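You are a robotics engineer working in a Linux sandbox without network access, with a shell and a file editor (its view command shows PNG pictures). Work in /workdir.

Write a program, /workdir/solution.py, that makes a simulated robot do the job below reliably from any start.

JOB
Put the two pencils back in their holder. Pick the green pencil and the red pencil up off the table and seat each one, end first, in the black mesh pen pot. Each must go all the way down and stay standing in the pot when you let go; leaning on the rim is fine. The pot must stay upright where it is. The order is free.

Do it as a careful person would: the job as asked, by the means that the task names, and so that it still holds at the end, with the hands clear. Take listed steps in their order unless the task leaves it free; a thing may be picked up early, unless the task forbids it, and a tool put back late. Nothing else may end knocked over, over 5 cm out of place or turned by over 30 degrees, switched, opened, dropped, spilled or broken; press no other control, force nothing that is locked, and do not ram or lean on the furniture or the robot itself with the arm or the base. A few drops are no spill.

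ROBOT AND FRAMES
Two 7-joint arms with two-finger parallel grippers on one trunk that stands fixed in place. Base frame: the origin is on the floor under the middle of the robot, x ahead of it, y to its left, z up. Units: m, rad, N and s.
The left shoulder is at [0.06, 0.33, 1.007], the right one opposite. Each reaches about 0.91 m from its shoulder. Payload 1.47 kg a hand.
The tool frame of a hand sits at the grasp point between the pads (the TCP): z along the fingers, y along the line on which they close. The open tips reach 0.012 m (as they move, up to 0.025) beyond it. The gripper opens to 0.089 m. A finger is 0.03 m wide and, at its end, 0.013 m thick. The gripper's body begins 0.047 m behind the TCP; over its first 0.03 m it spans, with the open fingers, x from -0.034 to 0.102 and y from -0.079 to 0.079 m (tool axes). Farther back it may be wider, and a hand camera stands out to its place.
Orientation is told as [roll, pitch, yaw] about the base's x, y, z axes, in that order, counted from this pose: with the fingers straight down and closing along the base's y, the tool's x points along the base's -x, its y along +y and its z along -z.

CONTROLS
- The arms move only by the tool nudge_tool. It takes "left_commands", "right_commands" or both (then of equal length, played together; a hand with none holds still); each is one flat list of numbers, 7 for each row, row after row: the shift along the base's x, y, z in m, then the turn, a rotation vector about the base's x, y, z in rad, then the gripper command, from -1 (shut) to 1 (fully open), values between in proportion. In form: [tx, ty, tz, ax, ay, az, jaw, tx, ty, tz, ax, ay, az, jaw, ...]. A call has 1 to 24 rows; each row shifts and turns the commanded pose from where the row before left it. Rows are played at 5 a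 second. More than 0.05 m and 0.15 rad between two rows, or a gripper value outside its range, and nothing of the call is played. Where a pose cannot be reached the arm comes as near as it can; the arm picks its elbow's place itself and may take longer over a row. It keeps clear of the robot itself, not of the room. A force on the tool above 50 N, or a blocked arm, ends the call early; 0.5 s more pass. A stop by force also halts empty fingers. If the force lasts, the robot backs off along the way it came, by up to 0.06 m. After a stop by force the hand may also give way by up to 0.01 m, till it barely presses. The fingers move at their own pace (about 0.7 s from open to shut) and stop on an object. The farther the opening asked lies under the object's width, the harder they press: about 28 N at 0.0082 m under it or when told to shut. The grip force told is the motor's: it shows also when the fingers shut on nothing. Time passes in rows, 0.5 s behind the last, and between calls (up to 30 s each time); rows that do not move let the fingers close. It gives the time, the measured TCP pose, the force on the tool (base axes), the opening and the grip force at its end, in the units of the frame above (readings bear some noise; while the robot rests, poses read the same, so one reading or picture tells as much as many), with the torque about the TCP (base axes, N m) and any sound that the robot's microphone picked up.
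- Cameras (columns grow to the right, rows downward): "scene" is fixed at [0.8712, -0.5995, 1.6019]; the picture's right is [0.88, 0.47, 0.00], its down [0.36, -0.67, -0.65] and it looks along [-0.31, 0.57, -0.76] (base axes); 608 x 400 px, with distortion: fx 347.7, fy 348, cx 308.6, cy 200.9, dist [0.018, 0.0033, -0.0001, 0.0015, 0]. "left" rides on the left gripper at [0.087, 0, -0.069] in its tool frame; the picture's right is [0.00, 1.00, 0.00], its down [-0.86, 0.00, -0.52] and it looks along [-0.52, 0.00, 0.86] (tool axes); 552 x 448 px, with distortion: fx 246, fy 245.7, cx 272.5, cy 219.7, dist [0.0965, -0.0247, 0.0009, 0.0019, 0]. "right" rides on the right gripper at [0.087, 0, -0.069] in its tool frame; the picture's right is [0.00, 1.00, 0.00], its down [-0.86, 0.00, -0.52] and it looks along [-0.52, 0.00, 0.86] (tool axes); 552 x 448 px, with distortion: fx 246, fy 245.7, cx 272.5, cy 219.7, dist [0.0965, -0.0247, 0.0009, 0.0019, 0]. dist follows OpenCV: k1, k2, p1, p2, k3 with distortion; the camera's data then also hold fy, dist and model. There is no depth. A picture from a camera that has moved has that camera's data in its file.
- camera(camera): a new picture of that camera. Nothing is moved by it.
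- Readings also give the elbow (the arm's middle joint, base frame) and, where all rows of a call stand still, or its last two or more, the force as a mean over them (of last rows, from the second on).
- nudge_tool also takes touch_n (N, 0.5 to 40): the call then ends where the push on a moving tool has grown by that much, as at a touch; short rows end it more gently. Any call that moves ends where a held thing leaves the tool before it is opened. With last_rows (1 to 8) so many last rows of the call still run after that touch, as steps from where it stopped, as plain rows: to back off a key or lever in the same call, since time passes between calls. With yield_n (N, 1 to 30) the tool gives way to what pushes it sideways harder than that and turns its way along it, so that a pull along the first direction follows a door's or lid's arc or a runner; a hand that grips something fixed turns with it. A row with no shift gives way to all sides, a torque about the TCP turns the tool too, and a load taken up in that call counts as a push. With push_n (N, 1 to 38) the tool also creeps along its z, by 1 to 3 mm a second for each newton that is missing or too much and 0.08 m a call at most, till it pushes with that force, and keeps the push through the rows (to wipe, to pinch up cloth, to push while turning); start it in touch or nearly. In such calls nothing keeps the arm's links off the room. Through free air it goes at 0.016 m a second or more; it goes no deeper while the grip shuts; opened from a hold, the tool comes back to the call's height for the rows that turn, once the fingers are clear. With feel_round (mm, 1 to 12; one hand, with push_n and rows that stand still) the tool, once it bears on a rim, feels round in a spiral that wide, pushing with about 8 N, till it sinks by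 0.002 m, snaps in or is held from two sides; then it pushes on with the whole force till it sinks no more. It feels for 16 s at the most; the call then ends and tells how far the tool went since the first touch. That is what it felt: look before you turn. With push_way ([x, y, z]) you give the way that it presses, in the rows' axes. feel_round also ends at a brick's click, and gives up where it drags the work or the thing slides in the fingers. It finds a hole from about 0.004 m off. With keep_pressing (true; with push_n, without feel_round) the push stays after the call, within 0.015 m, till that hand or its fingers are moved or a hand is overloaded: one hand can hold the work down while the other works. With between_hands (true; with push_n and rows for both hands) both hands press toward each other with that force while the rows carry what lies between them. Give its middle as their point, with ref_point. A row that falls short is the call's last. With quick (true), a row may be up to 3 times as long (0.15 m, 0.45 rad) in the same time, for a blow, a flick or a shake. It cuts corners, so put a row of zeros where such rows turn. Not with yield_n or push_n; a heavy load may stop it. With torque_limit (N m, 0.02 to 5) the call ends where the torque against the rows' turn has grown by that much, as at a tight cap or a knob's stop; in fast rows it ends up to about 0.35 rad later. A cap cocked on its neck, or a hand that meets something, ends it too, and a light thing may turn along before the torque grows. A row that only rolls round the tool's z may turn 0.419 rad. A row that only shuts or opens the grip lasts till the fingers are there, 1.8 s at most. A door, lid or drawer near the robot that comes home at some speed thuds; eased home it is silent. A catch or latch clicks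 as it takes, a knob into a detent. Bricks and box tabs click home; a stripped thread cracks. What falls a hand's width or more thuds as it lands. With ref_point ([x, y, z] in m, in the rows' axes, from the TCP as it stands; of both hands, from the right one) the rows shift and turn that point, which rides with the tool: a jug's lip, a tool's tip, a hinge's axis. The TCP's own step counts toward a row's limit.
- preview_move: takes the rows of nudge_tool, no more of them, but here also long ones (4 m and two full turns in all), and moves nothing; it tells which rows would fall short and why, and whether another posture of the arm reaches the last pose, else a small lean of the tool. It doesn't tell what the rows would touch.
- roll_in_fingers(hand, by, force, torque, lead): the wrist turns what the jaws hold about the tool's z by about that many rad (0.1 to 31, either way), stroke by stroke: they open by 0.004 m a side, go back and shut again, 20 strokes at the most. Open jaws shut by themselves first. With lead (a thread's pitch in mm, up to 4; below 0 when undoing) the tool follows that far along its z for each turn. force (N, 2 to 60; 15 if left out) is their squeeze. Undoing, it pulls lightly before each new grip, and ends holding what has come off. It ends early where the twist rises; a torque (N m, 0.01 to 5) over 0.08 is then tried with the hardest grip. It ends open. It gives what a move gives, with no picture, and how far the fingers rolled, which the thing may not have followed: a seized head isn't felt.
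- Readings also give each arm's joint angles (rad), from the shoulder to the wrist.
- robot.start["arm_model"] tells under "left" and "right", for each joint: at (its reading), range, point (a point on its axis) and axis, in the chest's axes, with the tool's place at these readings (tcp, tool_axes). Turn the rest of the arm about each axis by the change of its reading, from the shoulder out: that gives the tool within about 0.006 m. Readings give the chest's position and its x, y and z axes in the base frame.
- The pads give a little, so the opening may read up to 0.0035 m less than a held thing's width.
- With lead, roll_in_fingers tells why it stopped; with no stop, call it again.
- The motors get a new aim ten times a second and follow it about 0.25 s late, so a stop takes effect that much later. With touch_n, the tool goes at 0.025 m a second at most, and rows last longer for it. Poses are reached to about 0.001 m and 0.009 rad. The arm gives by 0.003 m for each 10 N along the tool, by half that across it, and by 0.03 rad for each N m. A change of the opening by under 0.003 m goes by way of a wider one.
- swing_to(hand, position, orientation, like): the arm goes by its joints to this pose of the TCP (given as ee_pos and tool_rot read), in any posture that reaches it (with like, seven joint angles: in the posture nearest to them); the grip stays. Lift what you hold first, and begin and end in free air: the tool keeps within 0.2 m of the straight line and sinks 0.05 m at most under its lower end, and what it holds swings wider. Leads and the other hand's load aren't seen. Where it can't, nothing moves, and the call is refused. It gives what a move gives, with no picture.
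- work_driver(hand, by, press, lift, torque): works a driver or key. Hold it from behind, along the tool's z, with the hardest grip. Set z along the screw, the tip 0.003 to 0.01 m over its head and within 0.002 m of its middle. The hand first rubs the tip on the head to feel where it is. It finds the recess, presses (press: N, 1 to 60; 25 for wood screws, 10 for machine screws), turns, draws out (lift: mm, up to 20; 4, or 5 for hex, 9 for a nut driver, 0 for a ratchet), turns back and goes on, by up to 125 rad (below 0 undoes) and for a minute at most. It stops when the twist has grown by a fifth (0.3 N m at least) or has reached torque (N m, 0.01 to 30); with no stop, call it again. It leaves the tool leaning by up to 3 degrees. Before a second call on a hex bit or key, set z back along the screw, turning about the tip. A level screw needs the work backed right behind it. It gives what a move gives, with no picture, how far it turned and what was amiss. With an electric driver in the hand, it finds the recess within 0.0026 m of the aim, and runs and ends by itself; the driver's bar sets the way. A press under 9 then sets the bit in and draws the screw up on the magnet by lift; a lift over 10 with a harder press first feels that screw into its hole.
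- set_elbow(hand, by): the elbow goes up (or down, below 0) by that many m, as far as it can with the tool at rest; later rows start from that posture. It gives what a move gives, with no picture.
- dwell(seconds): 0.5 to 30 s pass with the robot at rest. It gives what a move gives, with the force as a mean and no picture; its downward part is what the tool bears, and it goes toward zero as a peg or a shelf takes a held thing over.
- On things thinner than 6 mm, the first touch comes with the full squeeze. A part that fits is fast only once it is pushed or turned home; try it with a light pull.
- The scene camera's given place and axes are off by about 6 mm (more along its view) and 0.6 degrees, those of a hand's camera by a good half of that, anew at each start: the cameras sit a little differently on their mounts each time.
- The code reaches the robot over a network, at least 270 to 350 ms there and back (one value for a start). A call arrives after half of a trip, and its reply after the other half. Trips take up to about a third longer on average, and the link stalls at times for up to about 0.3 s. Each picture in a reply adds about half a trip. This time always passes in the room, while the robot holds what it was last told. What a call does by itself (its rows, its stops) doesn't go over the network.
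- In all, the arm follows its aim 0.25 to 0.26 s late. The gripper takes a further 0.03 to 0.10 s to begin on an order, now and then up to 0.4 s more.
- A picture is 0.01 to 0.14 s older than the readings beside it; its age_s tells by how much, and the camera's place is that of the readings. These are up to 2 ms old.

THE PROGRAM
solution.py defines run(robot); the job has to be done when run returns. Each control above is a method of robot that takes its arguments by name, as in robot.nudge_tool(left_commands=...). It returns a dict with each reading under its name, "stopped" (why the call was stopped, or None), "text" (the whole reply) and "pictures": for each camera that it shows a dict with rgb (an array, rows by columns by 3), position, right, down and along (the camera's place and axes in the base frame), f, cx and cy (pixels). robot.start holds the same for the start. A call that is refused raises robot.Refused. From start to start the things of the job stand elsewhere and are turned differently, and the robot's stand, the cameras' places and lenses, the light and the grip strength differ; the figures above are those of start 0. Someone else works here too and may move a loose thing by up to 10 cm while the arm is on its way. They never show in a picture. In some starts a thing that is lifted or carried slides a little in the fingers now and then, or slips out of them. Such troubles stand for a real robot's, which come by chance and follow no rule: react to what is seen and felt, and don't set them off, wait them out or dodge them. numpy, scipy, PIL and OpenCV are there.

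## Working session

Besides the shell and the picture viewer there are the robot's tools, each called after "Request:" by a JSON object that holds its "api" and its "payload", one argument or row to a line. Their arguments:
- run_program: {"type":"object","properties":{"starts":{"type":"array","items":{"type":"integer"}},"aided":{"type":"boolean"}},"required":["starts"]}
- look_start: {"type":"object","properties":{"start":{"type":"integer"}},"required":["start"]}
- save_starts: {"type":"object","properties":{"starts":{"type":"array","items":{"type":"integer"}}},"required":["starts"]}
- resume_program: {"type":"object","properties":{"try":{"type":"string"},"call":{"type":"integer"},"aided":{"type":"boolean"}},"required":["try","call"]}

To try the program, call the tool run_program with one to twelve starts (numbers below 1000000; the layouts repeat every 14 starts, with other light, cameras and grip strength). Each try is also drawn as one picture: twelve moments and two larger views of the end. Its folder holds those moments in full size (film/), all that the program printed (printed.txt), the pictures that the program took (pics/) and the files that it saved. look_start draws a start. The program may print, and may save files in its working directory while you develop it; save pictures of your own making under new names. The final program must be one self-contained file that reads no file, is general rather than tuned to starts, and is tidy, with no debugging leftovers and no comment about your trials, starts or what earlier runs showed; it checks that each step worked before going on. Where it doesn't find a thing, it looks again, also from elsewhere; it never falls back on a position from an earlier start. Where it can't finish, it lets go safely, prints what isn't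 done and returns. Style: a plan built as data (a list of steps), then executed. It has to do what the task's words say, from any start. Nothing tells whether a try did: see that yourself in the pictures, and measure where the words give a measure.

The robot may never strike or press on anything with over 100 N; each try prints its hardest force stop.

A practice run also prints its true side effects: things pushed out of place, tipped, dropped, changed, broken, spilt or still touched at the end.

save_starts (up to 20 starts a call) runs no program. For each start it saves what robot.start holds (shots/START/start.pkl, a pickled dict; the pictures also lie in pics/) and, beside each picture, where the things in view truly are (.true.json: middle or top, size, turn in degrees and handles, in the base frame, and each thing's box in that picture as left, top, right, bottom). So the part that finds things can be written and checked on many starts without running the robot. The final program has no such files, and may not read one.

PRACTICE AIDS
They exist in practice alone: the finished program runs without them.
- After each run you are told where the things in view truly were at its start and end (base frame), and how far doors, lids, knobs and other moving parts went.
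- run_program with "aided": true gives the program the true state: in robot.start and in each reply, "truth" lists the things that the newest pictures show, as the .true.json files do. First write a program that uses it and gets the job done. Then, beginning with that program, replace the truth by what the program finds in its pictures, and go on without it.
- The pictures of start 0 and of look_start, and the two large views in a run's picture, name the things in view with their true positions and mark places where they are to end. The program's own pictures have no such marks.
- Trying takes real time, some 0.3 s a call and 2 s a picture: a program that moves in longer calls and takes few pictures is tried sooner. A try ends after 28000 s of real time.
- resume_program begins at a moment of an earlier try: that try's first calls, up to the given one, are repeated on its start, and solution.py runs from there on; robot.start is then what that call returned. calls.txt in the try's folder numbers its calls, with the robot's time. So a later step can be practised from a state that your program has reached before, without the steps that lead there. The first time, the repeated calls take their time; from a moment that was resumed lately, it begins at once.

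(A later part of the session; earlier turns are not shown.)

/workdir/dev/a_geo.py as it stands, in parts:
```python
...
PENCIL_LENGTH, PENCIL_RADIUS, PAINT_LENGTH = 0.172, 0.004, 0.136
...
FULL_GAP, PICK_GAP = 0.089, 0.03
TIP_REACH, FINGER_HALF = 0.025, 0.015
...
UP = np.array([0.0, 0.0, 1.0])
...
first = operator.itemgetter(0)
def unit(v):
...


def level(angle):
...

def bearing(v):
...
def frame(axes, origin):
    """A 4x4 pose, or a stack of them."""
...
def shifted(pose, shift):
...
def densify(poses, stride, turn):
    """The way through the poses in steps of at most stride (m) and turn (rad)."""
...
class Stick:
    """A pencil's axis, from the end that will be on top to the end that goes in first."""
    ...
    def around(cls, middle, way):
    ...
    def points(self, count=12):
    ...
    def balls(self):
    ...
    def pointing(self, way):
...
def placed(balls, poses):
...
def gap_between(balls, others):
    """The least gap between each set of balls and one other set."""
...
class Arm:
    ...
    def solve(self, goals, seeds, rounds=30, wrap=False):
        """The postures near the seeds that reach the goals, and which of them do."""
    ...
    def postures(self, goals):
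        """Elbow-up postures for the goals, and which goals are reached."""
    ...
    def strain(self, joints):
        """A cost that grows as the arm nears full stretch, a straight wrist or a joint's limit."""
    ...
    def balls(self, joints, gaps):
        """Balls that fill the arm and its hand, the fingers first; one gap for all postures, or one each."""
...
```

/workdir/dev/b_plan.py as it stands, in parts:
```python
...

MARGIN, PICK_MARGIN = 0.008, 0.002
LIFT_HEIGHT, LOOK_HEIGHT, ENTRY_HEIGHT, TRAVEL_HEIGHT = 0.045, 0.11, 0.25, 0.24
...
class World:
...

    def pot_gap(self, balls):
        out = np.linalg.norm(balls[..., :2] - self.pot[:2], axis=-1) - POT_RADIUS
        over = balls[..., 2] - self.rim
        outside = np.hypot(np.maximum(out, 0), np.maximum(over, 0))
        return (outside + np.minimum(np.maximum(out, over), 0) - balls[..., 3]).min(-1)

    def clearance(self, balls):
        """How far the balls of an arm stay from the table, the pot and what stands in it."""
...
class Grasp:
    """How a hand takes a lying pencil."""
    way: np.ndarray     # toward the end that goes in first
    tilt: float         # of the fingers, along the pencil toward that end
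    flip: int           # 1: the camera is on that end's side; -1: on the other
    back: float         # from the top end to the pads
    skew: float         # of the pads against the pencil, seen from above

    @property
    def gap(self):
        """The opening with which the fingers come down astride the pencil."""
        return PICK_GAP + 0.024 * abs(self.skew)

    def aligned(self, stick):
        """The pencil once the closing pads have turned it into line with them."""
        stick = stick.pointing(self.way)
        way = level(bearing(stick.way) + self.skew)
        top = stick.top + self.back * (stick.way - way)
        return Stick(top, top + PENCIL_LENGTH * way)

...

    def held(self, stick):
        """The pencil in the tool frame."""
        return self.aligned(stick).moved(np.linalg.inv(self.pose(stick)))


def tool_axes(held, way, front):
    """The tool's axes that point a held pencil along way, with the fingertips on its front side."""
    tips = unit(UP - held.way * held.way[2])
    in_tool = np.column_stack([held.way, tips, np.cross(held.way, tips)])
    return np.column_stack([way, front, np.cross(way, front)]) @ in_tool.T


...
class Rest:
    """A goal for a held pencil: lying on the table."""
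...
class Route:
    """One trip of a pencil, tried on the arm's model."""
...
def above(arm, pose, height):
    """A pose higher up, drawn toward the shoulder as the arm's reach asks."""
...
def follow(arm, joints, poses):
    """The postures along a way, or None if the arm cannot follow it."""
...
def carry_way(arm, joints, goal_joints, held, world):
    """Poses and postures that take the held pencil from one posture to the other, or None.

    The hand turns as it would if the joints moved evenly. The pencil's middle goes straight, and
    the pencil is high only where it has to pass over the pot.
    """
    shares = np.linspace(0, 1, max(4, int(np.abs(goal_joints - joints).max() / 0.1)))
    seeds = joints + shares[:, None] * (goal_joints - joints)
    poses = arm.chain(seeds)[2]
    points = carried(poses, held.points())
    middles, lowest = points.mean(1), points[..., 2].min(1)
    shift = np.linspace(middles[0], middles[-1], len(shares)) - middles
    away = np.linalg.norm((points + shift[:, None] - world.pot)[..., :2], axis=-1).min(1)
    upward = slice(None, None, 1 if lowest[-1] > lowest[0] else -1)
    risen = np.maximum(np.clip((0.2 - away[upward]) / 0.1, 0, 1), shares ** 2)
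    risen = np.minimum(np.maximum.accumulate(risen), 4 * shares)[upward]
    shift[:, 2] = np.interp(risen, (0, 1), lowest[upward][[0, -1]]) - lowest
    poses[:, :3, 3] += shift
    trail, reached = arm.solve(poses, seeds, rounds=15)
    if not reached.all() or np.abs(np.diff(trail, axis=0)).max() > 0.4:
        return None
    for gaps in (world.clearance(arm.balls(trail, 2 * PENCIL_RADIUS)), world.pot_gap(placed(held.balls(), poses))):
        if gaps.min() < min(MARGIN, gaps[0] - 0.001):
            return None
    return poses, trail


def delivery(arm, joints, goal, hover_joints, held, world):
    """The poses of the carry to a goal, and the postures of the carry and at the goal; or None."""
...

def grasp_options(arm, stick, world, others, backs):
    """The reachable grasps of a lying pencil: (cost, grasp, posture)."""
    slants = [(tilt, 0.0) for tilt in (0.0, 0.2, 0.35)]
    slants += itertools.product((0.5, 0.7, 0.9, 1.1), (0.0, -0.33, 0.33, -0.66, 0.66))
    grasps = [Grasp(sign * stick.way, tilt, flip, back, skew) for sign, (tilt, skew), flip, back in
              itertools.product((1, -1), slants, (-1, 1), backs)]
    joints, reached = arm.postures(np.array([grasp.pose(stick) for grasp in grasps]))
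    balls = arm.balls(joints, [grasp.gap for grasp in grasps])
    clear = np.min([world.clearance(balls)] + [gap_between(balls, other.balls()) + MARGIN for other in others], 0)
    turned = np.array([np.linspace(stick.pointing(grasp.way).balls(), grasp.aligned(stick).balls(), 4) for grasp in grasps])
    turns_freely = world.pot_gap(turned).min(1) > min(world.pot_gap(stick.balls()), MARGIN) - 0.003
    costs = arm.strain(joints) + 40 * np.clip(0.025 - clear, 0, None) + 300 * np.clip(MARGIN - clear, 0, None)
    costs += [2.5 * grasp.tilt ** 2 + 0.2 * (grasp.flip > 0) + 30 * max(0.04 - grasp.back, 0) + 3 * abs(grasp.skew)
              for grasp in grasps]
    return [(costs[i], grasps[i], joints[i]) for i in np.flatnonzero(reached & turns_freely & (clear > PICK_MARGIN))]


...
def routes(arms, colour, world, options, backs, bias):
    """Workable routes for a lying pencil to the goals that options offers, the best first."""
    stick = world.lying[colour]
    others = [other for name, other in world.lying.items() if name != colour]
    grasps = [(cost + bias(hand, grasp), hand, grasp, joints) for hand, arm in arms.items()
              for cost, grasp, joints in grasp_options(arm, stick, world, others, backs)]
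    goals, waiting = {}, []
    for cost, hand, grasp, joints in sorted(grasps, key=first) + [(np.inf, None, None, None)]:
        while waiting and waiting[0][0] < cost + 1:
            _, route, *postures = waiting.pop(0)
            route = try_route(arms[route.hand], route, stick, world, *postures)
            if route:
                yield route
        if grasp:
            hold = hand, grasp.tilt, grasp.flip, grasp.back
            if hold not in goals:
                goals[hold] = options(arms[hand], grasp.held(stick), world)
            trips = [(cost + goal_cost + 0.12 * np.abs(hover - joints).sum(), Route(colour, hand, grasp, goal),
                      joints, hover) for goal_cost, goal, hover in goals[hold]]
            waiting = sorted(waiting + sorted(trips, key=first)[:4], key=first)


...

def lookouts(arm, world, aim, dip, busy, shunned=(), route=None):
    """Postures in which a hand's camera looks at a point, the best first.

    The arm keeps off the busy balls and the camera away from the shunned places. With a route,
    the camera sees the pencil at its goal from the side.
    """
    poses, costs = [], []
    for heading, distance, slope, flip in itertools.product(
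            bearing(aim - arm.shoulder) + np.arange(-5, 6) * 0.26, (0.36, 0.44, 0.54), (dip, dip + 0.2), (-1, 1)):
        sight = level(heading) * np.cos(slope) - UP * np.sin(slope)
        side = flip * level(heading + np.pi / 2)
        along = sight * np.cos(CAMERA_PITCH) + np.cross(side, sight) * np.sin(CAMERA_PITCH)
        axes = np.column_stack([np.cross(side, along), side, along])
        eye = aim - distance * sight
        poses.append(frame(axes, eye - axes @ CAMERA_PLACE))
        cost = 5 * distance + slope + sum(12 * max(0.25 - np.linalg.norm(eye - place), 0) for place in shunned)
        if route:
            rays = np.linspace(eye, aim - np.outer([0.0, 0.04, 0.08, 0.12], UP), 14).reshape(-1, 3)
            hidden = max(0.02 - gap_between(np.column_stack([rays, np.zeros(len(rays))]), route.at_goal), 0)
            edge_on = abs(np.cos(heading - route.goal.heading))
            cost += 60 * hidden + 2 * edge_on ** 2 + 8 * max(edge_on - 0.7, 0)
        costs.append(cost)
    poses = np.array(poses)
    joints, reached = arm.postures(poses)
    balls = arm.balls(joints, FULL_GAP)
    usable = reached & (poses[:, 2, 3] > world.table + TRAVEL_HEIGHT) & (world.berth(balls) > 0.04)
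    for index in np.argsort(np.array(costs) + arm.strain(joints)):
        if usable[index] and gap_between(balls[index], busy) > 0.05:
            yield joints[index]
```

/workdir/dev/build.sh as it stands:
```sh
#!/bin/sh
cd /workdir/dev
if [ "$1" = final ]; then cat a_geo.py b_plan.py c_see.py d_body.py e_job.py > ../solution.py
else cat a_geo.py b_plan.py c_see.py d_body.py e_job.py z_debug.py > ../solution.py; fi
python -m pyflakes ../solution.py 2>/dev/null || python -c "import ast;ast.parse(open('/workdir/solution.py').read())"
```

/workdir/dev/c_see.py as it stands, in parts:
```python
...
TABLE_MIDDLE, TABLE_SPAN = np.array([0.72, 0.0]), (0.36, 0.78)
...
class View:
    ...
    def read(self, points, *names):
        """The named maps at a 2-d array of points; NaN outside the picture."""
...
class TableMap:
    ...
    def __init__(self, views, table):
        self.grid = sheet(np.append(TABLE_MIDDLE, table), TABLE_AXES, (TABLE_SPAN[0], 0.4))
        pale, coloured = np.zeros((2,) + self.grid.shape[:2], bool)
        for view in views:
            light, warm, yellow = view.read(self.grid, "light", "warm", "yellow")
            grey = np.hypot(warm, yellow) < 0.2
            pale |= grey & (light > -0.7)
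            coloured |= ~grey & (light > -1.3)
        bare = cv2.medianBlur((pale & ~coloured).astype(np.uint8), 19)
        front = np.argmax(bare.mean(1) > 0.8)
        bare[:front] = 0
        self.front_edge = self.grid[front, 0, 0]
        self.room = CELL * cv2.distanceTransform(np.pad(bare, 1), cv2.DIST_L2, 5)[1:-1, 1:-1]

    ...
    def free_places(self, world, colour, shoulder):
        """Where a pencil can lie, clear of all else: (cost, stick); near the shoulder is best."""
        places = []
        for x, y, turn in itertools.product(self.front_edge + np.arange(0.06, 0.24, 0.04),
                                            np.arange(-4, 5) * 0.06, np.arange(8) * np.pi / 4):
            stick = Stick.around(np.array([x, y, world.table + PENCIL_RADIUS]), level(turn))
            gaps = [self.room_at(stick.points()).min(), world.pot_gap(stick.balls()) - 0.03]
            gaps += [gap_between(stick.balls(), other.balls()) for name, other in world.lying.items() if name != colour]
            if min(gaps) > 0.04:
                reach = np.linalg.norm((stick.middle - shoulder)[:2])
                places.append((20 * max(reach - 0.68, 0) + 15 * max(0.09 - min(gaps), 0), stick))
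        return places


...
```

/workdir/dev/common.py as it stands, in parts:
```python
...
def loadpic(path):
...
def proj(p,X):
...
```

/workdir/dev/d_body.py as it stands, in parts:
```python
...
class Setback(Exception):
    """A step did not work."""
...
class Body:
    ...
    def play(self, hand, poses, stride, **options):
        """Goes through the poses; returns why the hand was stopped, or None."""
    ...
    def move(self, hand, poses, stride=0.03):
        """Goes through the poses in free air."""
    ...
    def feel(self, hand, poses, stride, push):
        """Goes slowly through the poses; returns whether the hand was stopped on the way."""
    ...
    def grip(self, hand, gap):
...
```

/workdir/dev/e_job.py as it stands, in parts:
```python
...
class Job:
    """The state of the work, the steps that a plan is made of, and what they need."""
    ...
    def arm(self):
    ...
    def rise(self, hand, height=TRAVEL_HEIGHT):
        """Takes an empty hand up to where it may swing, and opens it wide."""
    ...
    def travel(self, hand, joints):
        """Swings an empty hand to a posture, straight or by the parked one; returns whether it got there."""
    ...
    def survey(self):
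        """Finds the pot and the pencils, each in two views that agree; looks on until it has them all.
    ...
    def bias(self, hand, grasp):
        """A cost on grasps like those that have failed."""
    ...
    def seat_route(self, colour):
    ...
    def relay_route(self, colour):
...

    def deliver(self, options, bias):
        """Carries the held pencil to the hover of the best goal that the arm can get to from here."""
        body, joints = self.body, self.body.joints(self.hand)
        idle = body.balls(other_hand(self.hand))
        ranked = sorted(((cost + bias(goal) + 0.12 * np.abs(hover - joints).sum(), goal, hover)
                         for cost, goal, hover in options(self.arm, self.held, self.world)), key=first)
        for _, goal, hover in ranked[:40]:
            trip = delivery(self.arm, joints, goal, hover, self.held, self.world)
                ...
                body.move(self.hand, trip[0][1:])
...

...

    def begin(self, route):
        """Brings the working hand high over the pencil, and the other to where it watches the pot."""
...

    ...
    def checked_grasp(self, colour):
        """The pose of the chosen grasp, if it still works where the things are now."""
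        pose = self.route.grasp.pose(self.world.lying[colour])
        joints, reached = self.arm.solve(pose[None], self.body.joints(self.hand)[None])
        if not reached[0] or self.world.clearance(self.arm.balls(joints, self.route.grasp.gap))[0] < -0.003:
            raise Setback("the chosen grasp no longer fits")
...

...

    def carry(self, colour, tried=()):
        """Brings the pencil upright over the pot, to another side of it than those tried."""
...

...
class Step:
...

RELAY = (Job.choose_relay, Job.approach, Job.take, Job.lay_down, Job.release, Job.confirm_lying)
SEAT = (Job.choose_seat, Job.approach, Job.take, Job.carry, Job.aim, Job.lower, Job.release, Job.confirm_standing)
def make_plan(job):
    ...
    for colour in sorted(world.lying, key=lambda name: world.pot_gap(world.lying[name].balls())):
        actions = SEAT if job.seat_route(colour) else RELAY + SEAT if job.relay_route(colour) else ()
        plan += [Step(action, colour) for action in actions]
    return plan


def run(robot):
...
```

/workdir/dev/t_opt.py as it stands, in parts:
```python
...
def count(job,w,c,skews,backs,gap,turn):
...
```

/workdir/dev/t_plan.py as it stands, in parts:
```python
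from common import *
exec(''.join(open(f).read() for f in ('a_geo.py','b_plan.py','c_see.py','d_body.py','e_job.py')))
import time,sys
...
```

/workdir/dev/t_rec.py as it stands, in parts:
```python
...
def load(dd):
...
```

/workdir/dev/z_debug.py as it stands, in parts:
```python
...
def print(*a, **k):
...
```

```bash
cd /workdir/dev; cp b_plan.py old/b_plan_010.py; python - <<'E'
def rep(a,b):
    global s
    assert s.count(a)==1,a
    s=s.replace(a,b)
s=open('b_plan.py').read()
rep('''    The hand turns as it would if the joints moved evenly. The pencil's middle goes straight, and
    the pencil is high only where it has to pass over the pot.
''','''    The hand turns as it would if the joints moved evenly. The pencil's middle goes straight, and
    the pencil is high only where it has to pass over the pot. Where that fails, the way is bowed.
''')
rep('''    poses[:, :3, 3] += shift
    trail, reached = arm.solve(poses, seeds, rounds=15)
    if not reached.all() or np.abs(np.diff(trail, axis=0)).max() > 0.4:
        return None
    for gaps in (world.clearance(arm.balls(trail, 2 * PENCIL_RADIUS)), world.pot_gap(placed(held.balls(), poses))):
        if gaps.min() < min(MARGIN, gaps[0] - 0.001):
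            return None
    return poses, trail
''','''    inward = unit((arm.shoulder - middles[0]) * [1, 1, 0])
    for bow in (0 * UP, 0.05 * inward + 0.02 * UP, 0.02 * inward + 0.08 * UP, 0.04 * inward + 0.14 * UP):
        way = frame(poses[:, :3, :3], poses[:, :3, 3] + shift + np.outer(np.tanh(3 * np.sin(np.pi * shares)), bow))
        trail, reached = arm.solve(way, seeds, rounds=15)
        gaps = world.clearance(arm.balls(trail, 2 * PENCIL_RADIUS)), world.pot_gap(placed(held.balls(), way))
        if (reached.all() and np.abs(np.diff(trail, axis=0)).max() < 0.4
                and all(gap.min() > min(MARGIN, gap[0] - 0.001) for gap in gaps)):
            return way, trail
    return None
''')
rep('''max(4, int(np.abs(goal_joints - joints).max() / 0.1)))''','''max(12, int(np.abs(goal_joints - joints).max() / 0.1)))''')
rep('''            waiting = sorted(waiting + sorted(trips, key=first)[:4], key=first)
''','''            trips.sort(key=first)
            waiting = sorted(waiting + trips[:3] + trips[3:30:6], key=first)
''')
open('b_plan.py','w').write(s)
s=open('c_see.py').read()
rep('''TABLE_AXES, (TABLE_SPAN[0], 0.4))''','''TABLE_AXES, (TABLE_SPAN[0], 0.56))''')
rep('''        front = np.argmax(bare.mean(1) > 0.8)''','''        front = np.argmax(bare[:, np.abs(self.grid[0, :, 1]) < 0.4].mean(1) > 0.8)''')
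rep('''np.arange(-4, 5) * 0.06, np.arange(8)''','''np.arange(-6, 7) * 0.07, np.arange(8)''')
open('c_see.py','w').write(s)
E
python t_cov.py near again;  python t_cov.py move again
```

```text
near Counter({'none': 13, 'relay': 3, 'direct': 1})
1 green [0.824 0.178] 130 True pot [0.699 0.185] direct 0.047 7 0.66
1 red [0.772 0.18 ] 33 True pot [0.699 0.185] none 0.001 2 None
2 green [0.694 0.08 ] 8 False pot [0.676 0.02 ] none 0.013 2 None
5 red [ 0.744 -0.053] 53 True pot [ 0.681 -0.048] none 0.01 2 None
6 green [ 0.905 -0.142] 52 True pot [ 0.815 -0.165] none 0.013 1 None
6 green [ 0.924 -0.229] 79 True pot [ 0.815 -0.165] none 0.075 2 None
6 green [ 0.941 -0.148] 33 True pot [ 0.815 -0.165] none 0.019 2 None
6 red [ 0.918 -0.099] 55 False pot [ 0.815 -0.165] none 0.01 2 None
7 red [ 0.796 -0.071] 36 True pot [ 0.677 -0.076] none 0.023 6 None
8 red [0.84  0.175] 159 False pot [0.78 0.13] none 0.019 2 None
10 green [ 0.944 -0.192] 38 False pot [ 0.861 -0.162] relay 0.032 4 0.0
10 green [ 0.878 -0.25 ] 155 False pot [ 0.861 -0.162] relay 0.029 4 0.66
10 red [ 0.909 -0.11 ] 111 True pot [ 0.861 -0.162] none 0.02 2 None
10 red [ 0.925 -0.208] 107 True pot [ 0.861 -0.162] none 0.003 2 None
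10 red [ 0.903 -0.225] 87 False pot [ 0.861 -0.162] none 0.001 3 None
12 red [ 0.781 -0.043] 174 True pot [0.762 0.01 ] none 0.007 2 None
13 red [ 0.872 -0.221] 173 False pot [ 0.744 -0.223] relay 0.0 3 0.66
move Counter({'relay': 1})
3 red [ 0.858 -0.397] 93 False pot [ 0.784 -0.25 ] relay 0.048 3 0.66
```

```bash
cd /workdir/dev; cat > x_press.py <<'E'

def _run(robot):
    job=Job(robot); body=job.body; job.survey(); w=job.world
    def truth():
        t=robot.camera(camera='scene')['truth']; return [o for o in t if o['name']=='pencil'][1]
    for tilt,skew,back,dirn,dist,push in ((0.5,0.0,0.03,np.pi,0.06,3),(0.7,0.66,0.03,0,0.06,3),(0.9,-1.0,0.015,np.pi,0.05,3),(0.25,0.0,0.086,np.pi/2,0.04,3),(0.7,0.33,0.02,-np.pi/2,0.04,3)):
        o=truth(); st=Stick.around(np.array(o['centre']),level(np.radians(o['yaw']))).pointing(level(0)); w.lying['red']=st
        arm=body.arms['right']; best=None
        for flip in (-1,1):
            g=Grasp(st.way,tilt,flip,back,skew); pose=g.pose(st); q,ok=arm.postures(np.array([pose,above(arm,pose,.25)]))
            if ok.all() and (best is None or arm.strain(q).sum()<best[0]): best=(arm.strain(q).sum(),g,pose,q[1])
        if not best: _b.print('unreachable'); continue
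        _,g,pose,q=best; job.travel('right',q); body.move('right',[above(arm,pose,.11)]); body.grip('right',0)
        body.feel('right',[shifted(pose,.02*UP)],.005,4); hit=body.feel('right',[shifted(pose,-.005*UP)],.0015,2); z=body.pose('right')[2,3]-pose[2,3]
        d=dist*level(bearing(st.way)+dirn)
        r=body.play('right',[shifted(body.pose('right'),d)],.005,push_n=push,push_way=[0,0,-1]); f=body.now['right_force']; z2=body.pose('right')[2,3]-pose[2,3]
        body.play('right',[shifted(body.pose('right'),.05*UP)],.01); job.rise('right')
        o2=truth(); _b.print(tilt,skew,'touch %.4f end %.4f'%(z,z2),r,f,'asked',d[:2].round(3),'got',(np.array(o2['centre'])-o['centre'])[:2].round(3),o['yaw'],o2['yaw'])
E
cat a_geo.py b_plan.py c_see.py d_body.py e_job.py z_debug.py x_press.py > ../solution.py
```

```text
(no output)
```

Request:
{"api": "run_program", "payload": {
  "starts": [15,29],
  "aided": true
}}

```text
start 15: the program ran to its end; ended at 134 s after 55 calls; force stops 0; side effects: none; picture: runs/011_start15/film.png
truly, at the start (base frame, m): pencil middle [0.551, 0.291, 0.764], turned -99.0 degrees; pen pot middle [0.699, 0.185, 0.809], turned -32.0 degrees; pencil middle [0.659, -0.175, 0.764], turned -2.0 degrees
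truly, at the end (base frame, m): pencil middle [0.551, 0.291, 0.764], turned -99.0 degrees; pen pot middle [0.699, 0.185, 0.809], turned -32.0 degrees; pencil middle [0.639, -0.129, 0.764], turned -3.0 degrees; card scrap middle [0.72, 0.065, 0.76], turned -76.0 degrees; black card strip middle [0.873, -0.075, 0.76]; patterned paper strip middle [0.899, -0.152, 0.761]
truly, parts that move: punch pliers handle turns from 0 (shut) to 19 (open) degrees: -0 at the start, -0 to -0 on the way, -0 at the end; finished flipbook cover turns from 0 (shut) to 160 (open) degrees: -0 at the start, -0 to -0 on the way, -0 at the end; finished flipbook flap turns from -8 (shut) to 150 (open) degrees: -0 at the start, -0 to -0 on the way, -0 at the end; corner rounder lever turns from 0 (shut) to 16 (open) degrees: -0 at the start, -0 to -0 on the way, -0 at the end
0.5 0.0 touch 0.0066 end 0.0062 None [0.5, 0.0, 2.7] asked [-0.06   0.002] got [-0.057  0.002] -2.0 0.0
0.7 0.66 touch -0.0004 end -0.0004 None [-3.6, -0.2, 4.9] asked [0.06 0.  ] got [0.038 0.054] 0.0 2.0
0.9 -1.0 touch 0.0070 end -0.0004 None [0.8, -0.1, 2.1] asked [-0.05  -0.002] got [-0.001 -0.009] 2.0 -2.0
0.25 0.0 touch 0.0064 end 0.0017 None [0.1, 0.4, 0.6] asked [0.001 0.04 ] got [0.    0.011] -2.0 -3.0
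0.7 0.33 touch 0.0069 end 0.0025 None [0.8, -0.2, 0.0] asked [-0.002 -0.04 ] got [ 0.    -0.012] -3.0 -3.0

start 29: the program ran to its end; ended at 135 s after 55 calls; force stops 0; side effects: none; picture: runs/011_start29/film.png
truly, at the start (base frame, m): pencil middle [0.551, 0.291, 0.764], turned -99.0 degrees; pen pot middle [0.699, 0.185, 0.809], turned -32.0 degrees; pencil middle [0.659, -0.175, 0.764], turned -2.0 degrees
truly, at the end (base frame, m): pencil middle [0.551, 0.291, 0.764], turned -99.0 degrees; pen pot middle [0.699, 0.185, 0.809], turned -32.0 degrees; pencil middle [0.604, -0.17, 0.764], turned -1.0 degrees; card scrap middle [0.72, 0.065, 0.76], turned -76.0 degrees
truly, parts that move: punch pliers handle turns from 0 (shut) to 19 (open) degrees: -0 at the start, -0 to -0 on the way, -0 at the end; finished flipbook cover turns from 0 (shut) to 160 (open) degrees: -0 at the start, -0 to -0 on the way, -0 at the end
0.5 0.0 touch 0.0068 end 0.0064 None [0.5, -0.4, 3.2] asked [-0.06   0.002] got [-0.057  0.003] -2.0 -2.0
0.7 0.66 touch 0.0063 end 0.0063 None [-0.9, 0.4, 3.7] asked [ 0.06  -0.002] got [ 0.052 -0.003] -2.0 -2.0
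0.9 -1.0 touch 0.0073 end 0.0070 None [0.5, -0.2, 3.5] asked [-0.05   0.002] got [-0.049  0.004] -2.0 -1.0
0.25 0.0 touch 0.0064 end 0.0006 None [0.4, 0.6, 0.8] asked [0.001 0.04 ] got [0.    0.012] -1.0 -1.0
0.7 0.33 touch 0.0070 end 0.0015 None [-0.9, 0.2, -0.1] asked [-0.001 -0.04 ] got [-0.001 -0.011] -1.0 -1.0
```

```bash
cd /workdir/dev; python - <<'E'
def rep(a,b):
    global s
    assert s.count(a)==1,a
    s=s.replace(a,b)
s=open('b_plan.py').read()
a=s.index('    def aligned(self, stick):'); b=s.index('    def held(self, stick):')
s=s[:a]+'''    def line(self, stick):
        """The point of the pencil that comes between the pads, and the way in which the pads run."""
        stick = stick.pointing(self.way)
        return stick.top + self.back * stick.way, level(bearing(stick.way) + self.skew)

    def aligned(self, stick):
        """The pencil once the closing pads have turned it into line with them."""
        point, way = self.line(stick)
        return Stick.around(point + (PENCIL_LENGTH / 2 - self.back) * way, way)

    def pose(self, stick):
        """The tool's pose with the fingers' lowest edge on the table."""
        point, way = self.line(stick)
        along = way * np.sin(self.tilt) - UP * np.cos(self.tilt)
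        edge = way * np.cos(self.tilt) + UP * np.sin(self.tilt)
        lead = min(FINGER_HALF, PENCIL_RADIUS / np.tan(2 * self.tilt + 0.001))
        corner = point - lead * way - PENCIL_RADIUS * UP
        axes = np.column_stack([self.flip * edge, np.cross(along, self.flip * edge), along])
        return frame(axes, corner + FINGER_HALF * edge - TIP_REACH * along)

'''+s[b:]
rep('''def tool_axes(held, way, front):''','''class Press(Grasp):
    """How shut fingertips are set on a lying pencil, to slide it along its length."""
    gap = 0.0

    def aligned(self, stick):
        return stick.pointing(self.way)


def tool_axes(held, way, front):''')
a=s.index('def grasp_options('); b=s.index('def lookouts(')
s=s[:a]+'''def grasp_options(arms, colour, world, kind, backs, bias):
    """The reachable grasps of a lying pencil, the best first: (cost, hand, grasp, posture)."""
    stick = world.lying[colour]
    others = [other.balls() for name, other in world.lying.items() if name != colour]
    slants = [(tilt, 0.0) for tilt in (0.0, 0.2, 0.35)]
    slants += itertools.product((0.5, 0.7, 0.9, 1.1), (0.0, -0.33, 0.33, -0.66, 0.66, -1.0, 1.0))
    grasps = [kind(sign * stick.way, tilt, flip, back, skew) for sign, (tilt, skew), flip, back in
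              itertools.product((1, -1), slants, (-1, 1), backs) if kind is Press or abs(skew) < 1]
    poses = np.array([grasp.pose(stick) for grasp in grasps])
    turned = np.array([np.linspace(stick.pointing(grasp.way).balls(), grasp.aligned(stick).balls(), 4)
                       for grasp in grasps])
    turns_freely = world.pot_gap(turned).min(1) > min(world.pot_gap(stick.balls()), MARGIN) - 0.003
    awkward = [2.5 * grasp.tilt ** 2 + 3 * abs(grasp.skew) + 0.2 * (grasp.flip > 0) + 30 * max(0.04 - grasp.back, 0)
               for grasp in grasps]
    options = []
    for hand, arm in arms.items():
        joints, reached = arm.postures(poses)
        balls = arm.balls(joints, [grasp.gap for grasp in grasps])
        clear = np.min([world.clearance(balls)] + [gap_between(balls, other) + MARGIN for other in others], 0)
        tight = 40 * np.clip(0.025 - clear, 0, None) + 300 * np.clip(MARGIN - clear, 0, None)
        costs = arm.strain(joints) + tight + awkward
        options += [(costs[i] + bias(hand, grasps[i]), hand, grasps[i], joints[i])
                    for i in np.flatnonzero(reached & turns_freely & (clear > kind.margin))]
    return sorted(options, key=first)


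def ascent(arm, grasp, stick, joints, world):
    """The postures from a grasp up to the entry height, or None if that way is out of reach or too tight."""
    heights = (0.0, LIFT_HEIGHT, LOOK_HEIGHT, 0.18, ENTRY_HEIGHT)
    trail = follow(arm, joints, [above(arm, grasp.pose(stick), height) for height in heights])
    if trail is None or world.clearance(arm.balls(trail, grasp.gap)).min() < grasp.margin:
        return None
    return trail


def try_route(arm, route, stick, world, joints, hover_joints):
    """The route with its postures filled in, or None if any part is out of reach or too tight."""
    pick = ascent(arm, route.grasp, stick, joints, world)
    rest_of_trip = pick is not None and delivery(arm, pick[1], route.goal, hover_joints, route.grasp.held(stick), world)
    if not rest_of_trip:
        return None
    _, carry, at_goal = rest_of_trip
    swept = arm.balls(np.vstack([pick, carry[::2], at_goal]), PICK_GAP)[:, ::2]
    return replace(route, entry=pick[-1], swept=swept.reshape(-1, 4),
                   at_goal=arm.balls(at_goal[::2], PICK_GAP).reshape(-1, 4))


def routes(arms, colour, world, options, backs, bias):
    """Workable routes for a lying pencil to the goals that options offers, the best first."""
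    stick, goals, waiting = world.lying[colour], {}, []
    for cost, hand, grasp, joints in grasp_options(arms, colour, world, Grasp, backs, bias) + [(np.inf, *[None] * 3)]:
        while waiting and waiting[0][0] < cost + 1:
            _, route, *postures = waiting.pop(0)
            route = try_route(arms[route.hand], route, stick, world, *postures)
            if route:
                yield route
        if grasp:
            hold = hand, grasp.tilt, grasp.flip, grasp.back
            if hold not in goals:
                goals[hold] = options(arms[hand], grasp.held(stick), world)
            trips = [(cost + goal_cost + 0.12 * np.abs(hover - joints).sum(), Route(colour, hand, grasp, goal),
                      joints, hover) for goal_cost, goal, hover in goals[hold]]
            trips.sort(key=first)
            waiting = sorted(waiting + trips[:3] + trips[3:30:6], key=first)


def seat_routes(arms, colour, world, bias):
    """Routes that take a pencil to the pot."""
    return routes(arms, colour, world, seat_options, (0.027, 0.04), bias)


def relay_routes(arms, colour, world, places, bias):
    """Routes that lay a pencil where a hand can then take it to the pot."""
    options = functools.partial(rest_options, places)
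    for route in itertools.islice(routes(arms, colour, world, options, (0.02, 0.04, 0.086, 0.14), bias), 6):
        if any(seat_routes(arms, colour, world.with_lying(colour, route.goal.place), bias)):
            yield route


def slide_routes(arms, colour, world, front_edge, bias):
    """Routes that slide a pencil along its length to where it is easier to grasp, the easiest first."""
    stick, places = world.lying[colour], []
    for length in (-0.04, 0.04, -0.08, 0.08, -0.12, 0.12, -0.16, 0.16):
        place = Stick.around(stick.middle + length * stick.way, stick.way)
        gaps = world.pot_gap(np.linspace(stick.balls(), place.balls(), 8))
        if gaps.min() > min(gaps[0], MARGIN) - 0.004 and place.points()[:, 0].min() > front_edge + 0.02:
            grasps = grasp_options(arms, colour, world.with_lying(colour, place), Grasp, (0.027, 0.086), bias)
            places += [(cost + 5 * abs(length), place) for cost, *_ in grasps[:1]]
    presses = grasp_options(arms, colour, world, Press, (0.015, 0.04, 0.086, 0.13, 0.157), bias)
    trips = [(cost + place_cost, place, *press) for place_cost, place in places for cost, *press in presses[:40]]
    for _, place, hand, press, joints in sorted(trips, key=first):
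        arm, end = arms[hand], press.pose(place)
        down = ascent(arm, press, stick, joints, world)
        along = follow(arm, joints, densify([press.pose(stick), end, above(arm, end, LOOK_HEIGHT)], 0.03, 0.2))
        if down is not None and along is not None and world.clearance(arm.balls(along, press.gap)).min() > press.margin:
            swept = arm.balls(np.vstack([down, along[::2]]), press.gap)[:, ::2].reshape(-1, 4)
            yield Route(colour, hand, press, Rest(place), down[-1], swept, swept)


'''+s[b:]
rep('''    def pot_gap(self, balls):''','''    def with_lying(self, colour, stick):
        return replace(self, lying={**self.lying, colour: stick})

    def pot_gap(self, balls):''')
rep('''    skew: float         # of the pads against the pencil, seen from above
''','''    skew: float         # of the pads against the pencil, seen from above
    margin = 0.002      # the least clearance of the hand
''')
rep('''    gap = 0.0

''','''    gap, margin = 0.0, -0.003

''')
rep('MARGIN, PICK_MARGIN = 0.008, 0.002','MARGIN = 0.008')
open('b_plan.py','w').write(s)

s=open('e_job.py').read()
rep('''    def deliver(self, options, bias):''','''    def slide_route(self, colour):
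        return next(slide_routes(self.body.arms, colour, self.world, self.table_map.front_edge, self.bias), None)

    def deliver(self, options, bias):''')
rep('''    def begin(self, route):''','''    def choose_slide(self, colour):
        self.begin(colour in self.world.lying and self.slide_route(colour))

    def begin(self, route):''')
rep('''    def carry(self, colour, tried=()):''','''    def slide(self, colour):
        """Presses the shut fingertips lightly on the pencil and slides it along its length."""
        body, hand, stick = self.body, self.hand, self.world.lying[colour]
        pose = self.route.grasp.pose(stick)
        body.feel(hand, [shifted(pose, -0.005 * UP)], 0.0015, 2)
        if body.pose(hand)[2, 3] < pose[2, 3] + 0.003:
            raise Setback("the fingertips missed the pencil")
        shift = stick.way * ((self.route.goal.place.middle - stick.middle) @ stick.way)
        body.play(hand, [shifted(body.pose(hand), shift)], 0.007, push_n=3, push_way=(-UP).tolist())
        body.move(hand, [above(self.arm, body.pose(hand), LOOK_HEIGHT)], 0.015)
        self.rise(hand)

    def carry(self, colour, tried=()):''')
rep('''RELAY = (''','''SLIDE = (Job.choose_slide, Job.approach, Job.slide, Job.confirm_lying)
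RELAY = (''')
rep('''        actions = SEAT if job.seat_route(colour) else RELAY + SEAT if job.relay_route(colour) else ()
        plan += [Step(action, colour) for action in actions]
''','''        for find_route, actions in ((job.seat_route, SEAT), (job.relay_route, RELAY + SEAT),
                                    (job.slide_route, SLIDE + SEAT)):
            if find_route(colour):
                plan += [Step(action, colour) for action in actions]
                break
''')
rep('''self.route.grasp.gap))[0] < -0.003:''','''grasp.gap))[0] < grasp.margin - 0.005:''')
rep('''        pose = self.route.grasp.pose(self.world.lying[colour])
        joints''','''        grasp = self.route.grasp
        pose = grasp.pose(self.world.lying[colour])
        joints''')
open('e_job.py','w').write(s)
s=open('t_cov.py').read()
rep('''    if r is None and hasattr(job,'drag_route'): r=job.drag_route(c); kind='drag' if r else 'none\'''','''    for k in range(2):
        if r is None:
            s=job.slide_route(c)
            if not s: break
            kind+=' slide %s t%.1f k%.2f %.2f'%(s.hand[0],s.grasp.tilt,s.grasp.skew,(s.goal.place.middle-w.lying[c].middle)@s.grasp.way); w.lying[c]=s.goal.place
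            r=job.seat_route(c)
            if r: kind+=' direct'
            else: r=job.relay_route(c); kind+=' relay' if r else ' none\'''')
open('t_cov.py','w').write(s)
E
./build.sh; python - <<'E'
import pickle,numpy as np
c=pickle.load(open('/tmp/none_near.pkl','rb'))
c+=[(10,'red',(.918,-.155),np.radians(137),False),(10,'red',(.918,-.155),np.radians(137),True)]
pickle.dump(c,open('/tmp/none_near.pkl','wb'))
E
python t_cov.py near again | tail -n +2
```

```text
1 green [0.824 0.178] 130 True pot [0.699 0.185] direct 0.047 4 0.66
1 red [0.772 0.18 ] 33 True pot [0.699 0.185] none slide l t0.7 k-1.00 0.08 relay 0.001 7 0.33
2 green [0.694 0.08 ] 8 False pot [0.676 0.02 ] none slide l t0.5 k-0.66 0.08 relay 0.013 6 0.0
5 red [ 0.744 -0.053] 53 True pot [ 0.681 -0.048] none slide r t0.5 k0.00 -0.12 direct 0.01 5 0.0
6 green [ 0.905 -0.142] 52 True pot [ 0.815 -0.165] none 0.013 4 None
6 green [ 0.924 -0.229] 79 True pot [ 0.815 -0.165] none slide r t0.9 k-1.00 -0.12 direct 0.075 5 0.66
6 green [ 0.941 -0.148] 33 True pot [ 0.815 -0.165] none 0.019 3 None
6 red [ 0.918 -0.099] 55 False pot [ 0.815 -0.165] none 0.01 2 None
7 red [ 0.796 -0.071] 36 True pot [ 0.677 -0.076] none slide r t0.7 k0.66 -0.08 direct 0.023 6 0.0
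8 red [0.84  0.175] 159 False pot [0.78 0.13] none slide l t0.5 k0.00 -0.12 direct 0.019 4 0.0
10 green [ 0.944 -0.192] 38 False pot [ 0.861 -0.162] relay 0.032 2 0.0
10 green [ 0.878 -0.25 ] 155 False pot [ 0.861 -0.162] relay 0.029 2 0.66
10 red [ 0.909 -0.11 ] 111 True pot [ 0.861 -0.162] none slide r t1.1 k1.00 -0.04 relay 0.02 6 0.66
10 red [ 0.925 -0.208] 107 True pot [ 0.861 -0.162] none 0.003 4 None
10 red [ 0.903 -0.225] 87 False pot [ 0.861 -0.162] none slide r t0.7 k-1.00 -0.04 none slide r t0.7 k-1.00 0.08 none 0.001 9 None
12 red [ 0.781 -0.043] 174 True pot [0.762 0.01 ] none slide r t0.3 k0.00 -0.04 direct 0.007 4 0.0
13 red [ 0.872 -0.221] 173 False pot [ 0.744 -0.223] relay 0.0 2 0.66
10 red [ 0.918 -0.155] 137 False pot [ 0.861 -0.162] none slide r t0.9 k0.33 -0.16 direct 0.0 4 0.33
10 red [ 0.918 -0.155] 137 True pot [ 0.861 -0.162] none slide r t0.9 k0.33 -0.16 direct 0.0 5 0.33
```

```bash
cd /workdir/dev; python - <<'E'
def rep(a,b):
    global s
    assert s.count(a)==1,a
    s=s.replace(a,b)
s=open('b_plan.py').read()
rep(' if kind is Press or abs(skew) < 1]',']')
rep('PICK_GAP + 0.024 * abs(self.skew)','PICK_GAP + 0.034 * self.skew ** 2')
rep('''    awkward = [2.5 * grasp.tilt ** 2 + 3 * abs(grasp.skew) + 0.2 * (grasp.flip > 0) + 30 * max(0.04 - grasp.back, 0)
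               for grasp in grasps]
''','''    awkward = [2.5 * grasp.tilt ** 2 + 3 * abs(grasp.skew) + 3 * grasp.skew ** 4
               + 0.2 * (grasp.flip > 0) + 30 * max(0.04 - grasp.back, 0) for grasp in grasps]
''')
open('b_plan.py','w').write(s)
E
./build.sh; grep -n "camera" ../runs/010_start52/calls.txt | sed -n '12,22p'; sed -n 40,50p ../runs/010_start52/calls.txt
```

```text
34:34 82.2 s camera
38:38 90.1 s camera
46:46 106.8 s camera
47:47 107.4 s camera
48:48 108.0 s camera
52:52 130.5 s camera
53:53 131.1 s camera
57:57 140.0 s camera
58:58 140.5 s camera
73:73 183.2 s camera
74:74 183.8 s camera
40 95.0 s nudge_tool
41 98.4 s nudge_tool
42 100.2 s nudge_tool
43 102.1 s nudge_tool
44 103.8 s swing_to
45 106.4 s swing_to
46 106.8 s camera
47 107.4 s camera
48 108.0 s camera
49 124.7 s swing_to
50 127.9 s swing_to
```

Request:
{"api": "resume_program", "payload": {
  "try": "010_start52",
  "call": 45,
  "aided": true
}}

```text
start 52: the program ran to its end; ended at 535 s after 146 calls; force stops 0; side effects: none; picture: runs/012_start52/film.png
truly, at the start (base frame, m): pencil middle [0.816, 0.239, 0.764], turned 35.0 degrees; pen pot middle [0.861, -0.162, 0.809], turned -10.0 degrees; pencil middle [0.735, -0.225, 0.764], turned -124.0 degrees
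truly, at the end (base frame, m): pencil middle [0.878, -0.163, 0.836], turned -154.0 degrees; pen pot middle [0.861, -0.162, 0.809], turned -10.0 degrees; pencil middle [0.895, -0.146, 0.861], turned -34.0 degrees
truly, parts that move: corner rounder lever turns from 0 (shut) to 16 (open) degrees: -0 at the start, -0 to -0 on the way, -0 at the end; punch pliers handle turns from 0 (shut) to 19 (open) degrees: -0 at the start, -0 to -0 on the way, -0 at the end; finished flipbook cover turns from 0 (shut) to 160 (open) degrees: -0 at the start, -0 to -0 on the way, -0 at the end; finished flipbook flap turns from -8 (shut) to 150 (open) degrees: -0 at the start, -0 to -0 on the way, -0 at the end; closure flap turns from 0 (shut) to 178 (open) degrees: 163 at the start, 163 to 163 on the way, 163 at the end; corner rounder punch slides from 0 (shut) to 7 (open) mm: -0 at the start, -0 to -0 on the way, -0 at the end
Done: both pencils stand in the pot.
```

```bash
cd /workdir; R=1 python dev/brief.py '012_*' | cut -c1-200; grep -A7 "pencil: slide" runs/012_start52/debug.txt | sed 's/ q \[.*\]//' | cut -c1-150; tail -42 runs/012_start52/debug.txt | grep -v find_pot | sed 's/ q \[.*\]//' | cut -c1-170
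```

```text
== /workdir/runs/012_start52
 left Press(tilt0.2, flip-1, back0.04, skew0.0) Rest(placeStick(top([0.71, 0.17, 0.76 ]), foot([0.85, 0.26 , 0.76 ])))
 right (tilt0.7, flip1, back0.02, skew0.0) Seat(heading(0.64), lean0.1, aside-0.01)
  ! green approach the chosen grasp no longer fits [47] [0.7322, 0.1739, 0.8997] -> [0.793, 0.224, 0.764]
        [ [0.793 0.224 0.764] 34.0 18  [0.861 -0.162 0.809] -10.0 0  [0.888 -0.153 0.861] -46.0 51]
        [ [0.793 0.224 0.764] 34.0 18  [0.861 -0.162 0.809] -10.0 0  [0.888 -0.153 0.861] -46.0 51]
 left Press(tilt0.0, flip-1, back0.15, skew0.0) Rest(placeStick(top([0.69, 0.15 , 0.76 ]), foot([0.83, 0.25, 0.76 ])))
 right (tilt0.7, flip1, back0.02, skew0.0) Seat(heading(0.64), lean0.1, aside-0.01)
  ! green lower DROP [128] [0.8577, -0.1864, 0.9136] -> [0.878, -0.163, 0.836]
        [ [0.873 -0.176 0.918] -141.0 86  [0.861 -0.162 0.809] -10.0 0  [0.888 -0.153 0.861] -46.0 51]
        [ [0.878 -0.163 0.836] -154.0 68  [0.861 -0.162 0.809] -10.0 0  [0.895 -0.146 0.861] -34.0 51]
green pencil: slide
   [34] t=207.9 nudge_tool left rows=14 [0.7835, 0.2168, 0.794] gap 0.0 21.7 F [0.1, -0.3, 0.4] stopped in row 9 (left hand): the force on the tool ch
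   [35] t=209.9 nudge_tool left rows=6 [0.7506, 0.1949, 0.7937] gap 0.0 22.1 F [0.3, 1.3, 3.7]  
   [36] t=212.4 nudge_tool left rows=8 [0.7362, 0.1986, 0.901] gap 0.0 22.8 F [-0.2, -0.3, -0.5]  
   [37] t=214.5 nudge_tool left rows=6 [0.7217, 0.1997, 1.0206] gap 0.0 22.7 F [0.2, 0.2, -0.1]  
   [38] t=216.6 nudge_tool left rows=3 [0.7221, 0.1998, 1.021] gap 0.0888 0.0 F [-0.4, -0.1, -1.0]  
green pencil: confirm_lying
   [39] t=218.9 swing_to left rows=0 [0.794, 0.1011, 1.0398] gap 0.0888 0.0 F [-0.8, -0.8, 0.5]  
--
green pencil: slide
   [91] t=374.6 nudge_tool left rows=14 [0.7428, 0.1856, 0.7919] gap 0.0 23.0 F [-0.7, 0.0, 0.9] stopped in row 8 (left hand): the force on the tool c
   [92] t=376.6 nudge_tool left rows=6 [0.7088, 0.1617, 0.7907] gap 0.0 22.8 F [0.7, 0.8, 3.1]  
   [93] t=379.1 nudge_tool left rows=8 [0.6968, 0.1658, 0.8995] gap 0.0 22.9 F [-0.2, 0.2, -0.7]  
   [94] t=381.1 nudge_tool left rows=6 [0.6798, 0.1694, 1.0192] gap 0.0 23.1 F [0.6, -0.2, -0.3]  
   [95] t=383.2 nudge_tool left rows=3 [0.68, 0.1693, 1.0197] gap 0.0888 0.1 F [-0.2, 0.8, 0.5]  
green pencil: confirm_lying
   [96] t=386.2 swing_to left rows=0 [0.4538, 0.4305, 1.1454] gap 0.0888 0.1 F [0.7, 0.1, 0.2]  
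      find_standing green [0.26 0.3  0.8  0.81] [ 0.8766 -0.1657  0.8357]
      find_lying left red 0.24 [ 0.9632 -0.3425] 145
      find_lying right red 0.14 [ 0.9996 -0.068 ] 172
      find_standing red [0.96] [ 0.8754 -0.1571  0.8335]
   [141] t=514.0 swing_to left rows=0 [0.7785, 0.1715, 1.1085] gap 0.0888 0.1 F [-0.5, -0.3, -0.1]  
   [142] t=520.9 swing_to right rows=0 [0.5458, -0.3212, 1.1013] gap 0.0889 0.0 F [-0.7, 0.8, -0.5]  
   [143] camera left [('cil', [0.878, -0.163, 0.836], -154.0, 68), ('pot', [0.861, -0.162, 0.809], -10.0, 0), ('cil', [0.895, -0.146, 0.861], -34.0, 51)]
   [144] camera right [('cil', [0.878, -0.163, 0.836], -154.0, 68), ('pot', [0.861, -0.162, 0.809], -10.0, 0), ('cil', [0.895, -0.146, 0.861], -34.0, 51)]
      find_lying left green 0.57 [ 0.9091 -0.2535] 144
      find_lying right green 0.76 [ 0.9042 -0.1522] 26
      find_standing green [0.32 0.52 0.77 0.78 0.83] [ 0.8762 -0.1669  0.835 ]
      find_lying left red 0.87 [ 0.9254 -0.2471] 145
      find_lying right red 0.18 [0.939  0.3132] 13
      find_standing red [0.91 0.93] [ 0.8768 -0.1566  0.8343]
   [145] t=530.9 swing_to left rows=0 [0.453, 0.4308, 1.1457] gap 0.0888 0.0 F [0.9, 0.3, 0.6]  
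   [146] t=534.7 swing_to right rows=0 [0.453, -0.43, 1.1459] gap 0.0889 0.0 F [0.9, -0.5, -0.2]  
Done: both pencils stand in the pot.
```

```bash
cd /workdir; f=$(ls runs/012_start52/pics/*.png | tail -3); python - $f <<'E'
import sys,cv2,numpy as np
sys.path.insert(0,'/workdir/dev')
from common import *
ims=[]
for f in sys.argv[1:]:
    p=loadpic(f); c=proj(p,np.array([.87,-.16,.83])); r=60 if 'scene' in f else 90
    ims.append(cv2.resize(cv2.getRectSubPix(p['rgb'],(2*r,2*r),tuple(c)),(420,420),interpolation=cv2.INTER_CUBIC)[:,:,::-1])
cv2.imwrite('/workdir/m0.png',np.hstack(ims))
E
```

```text
(no output)
```

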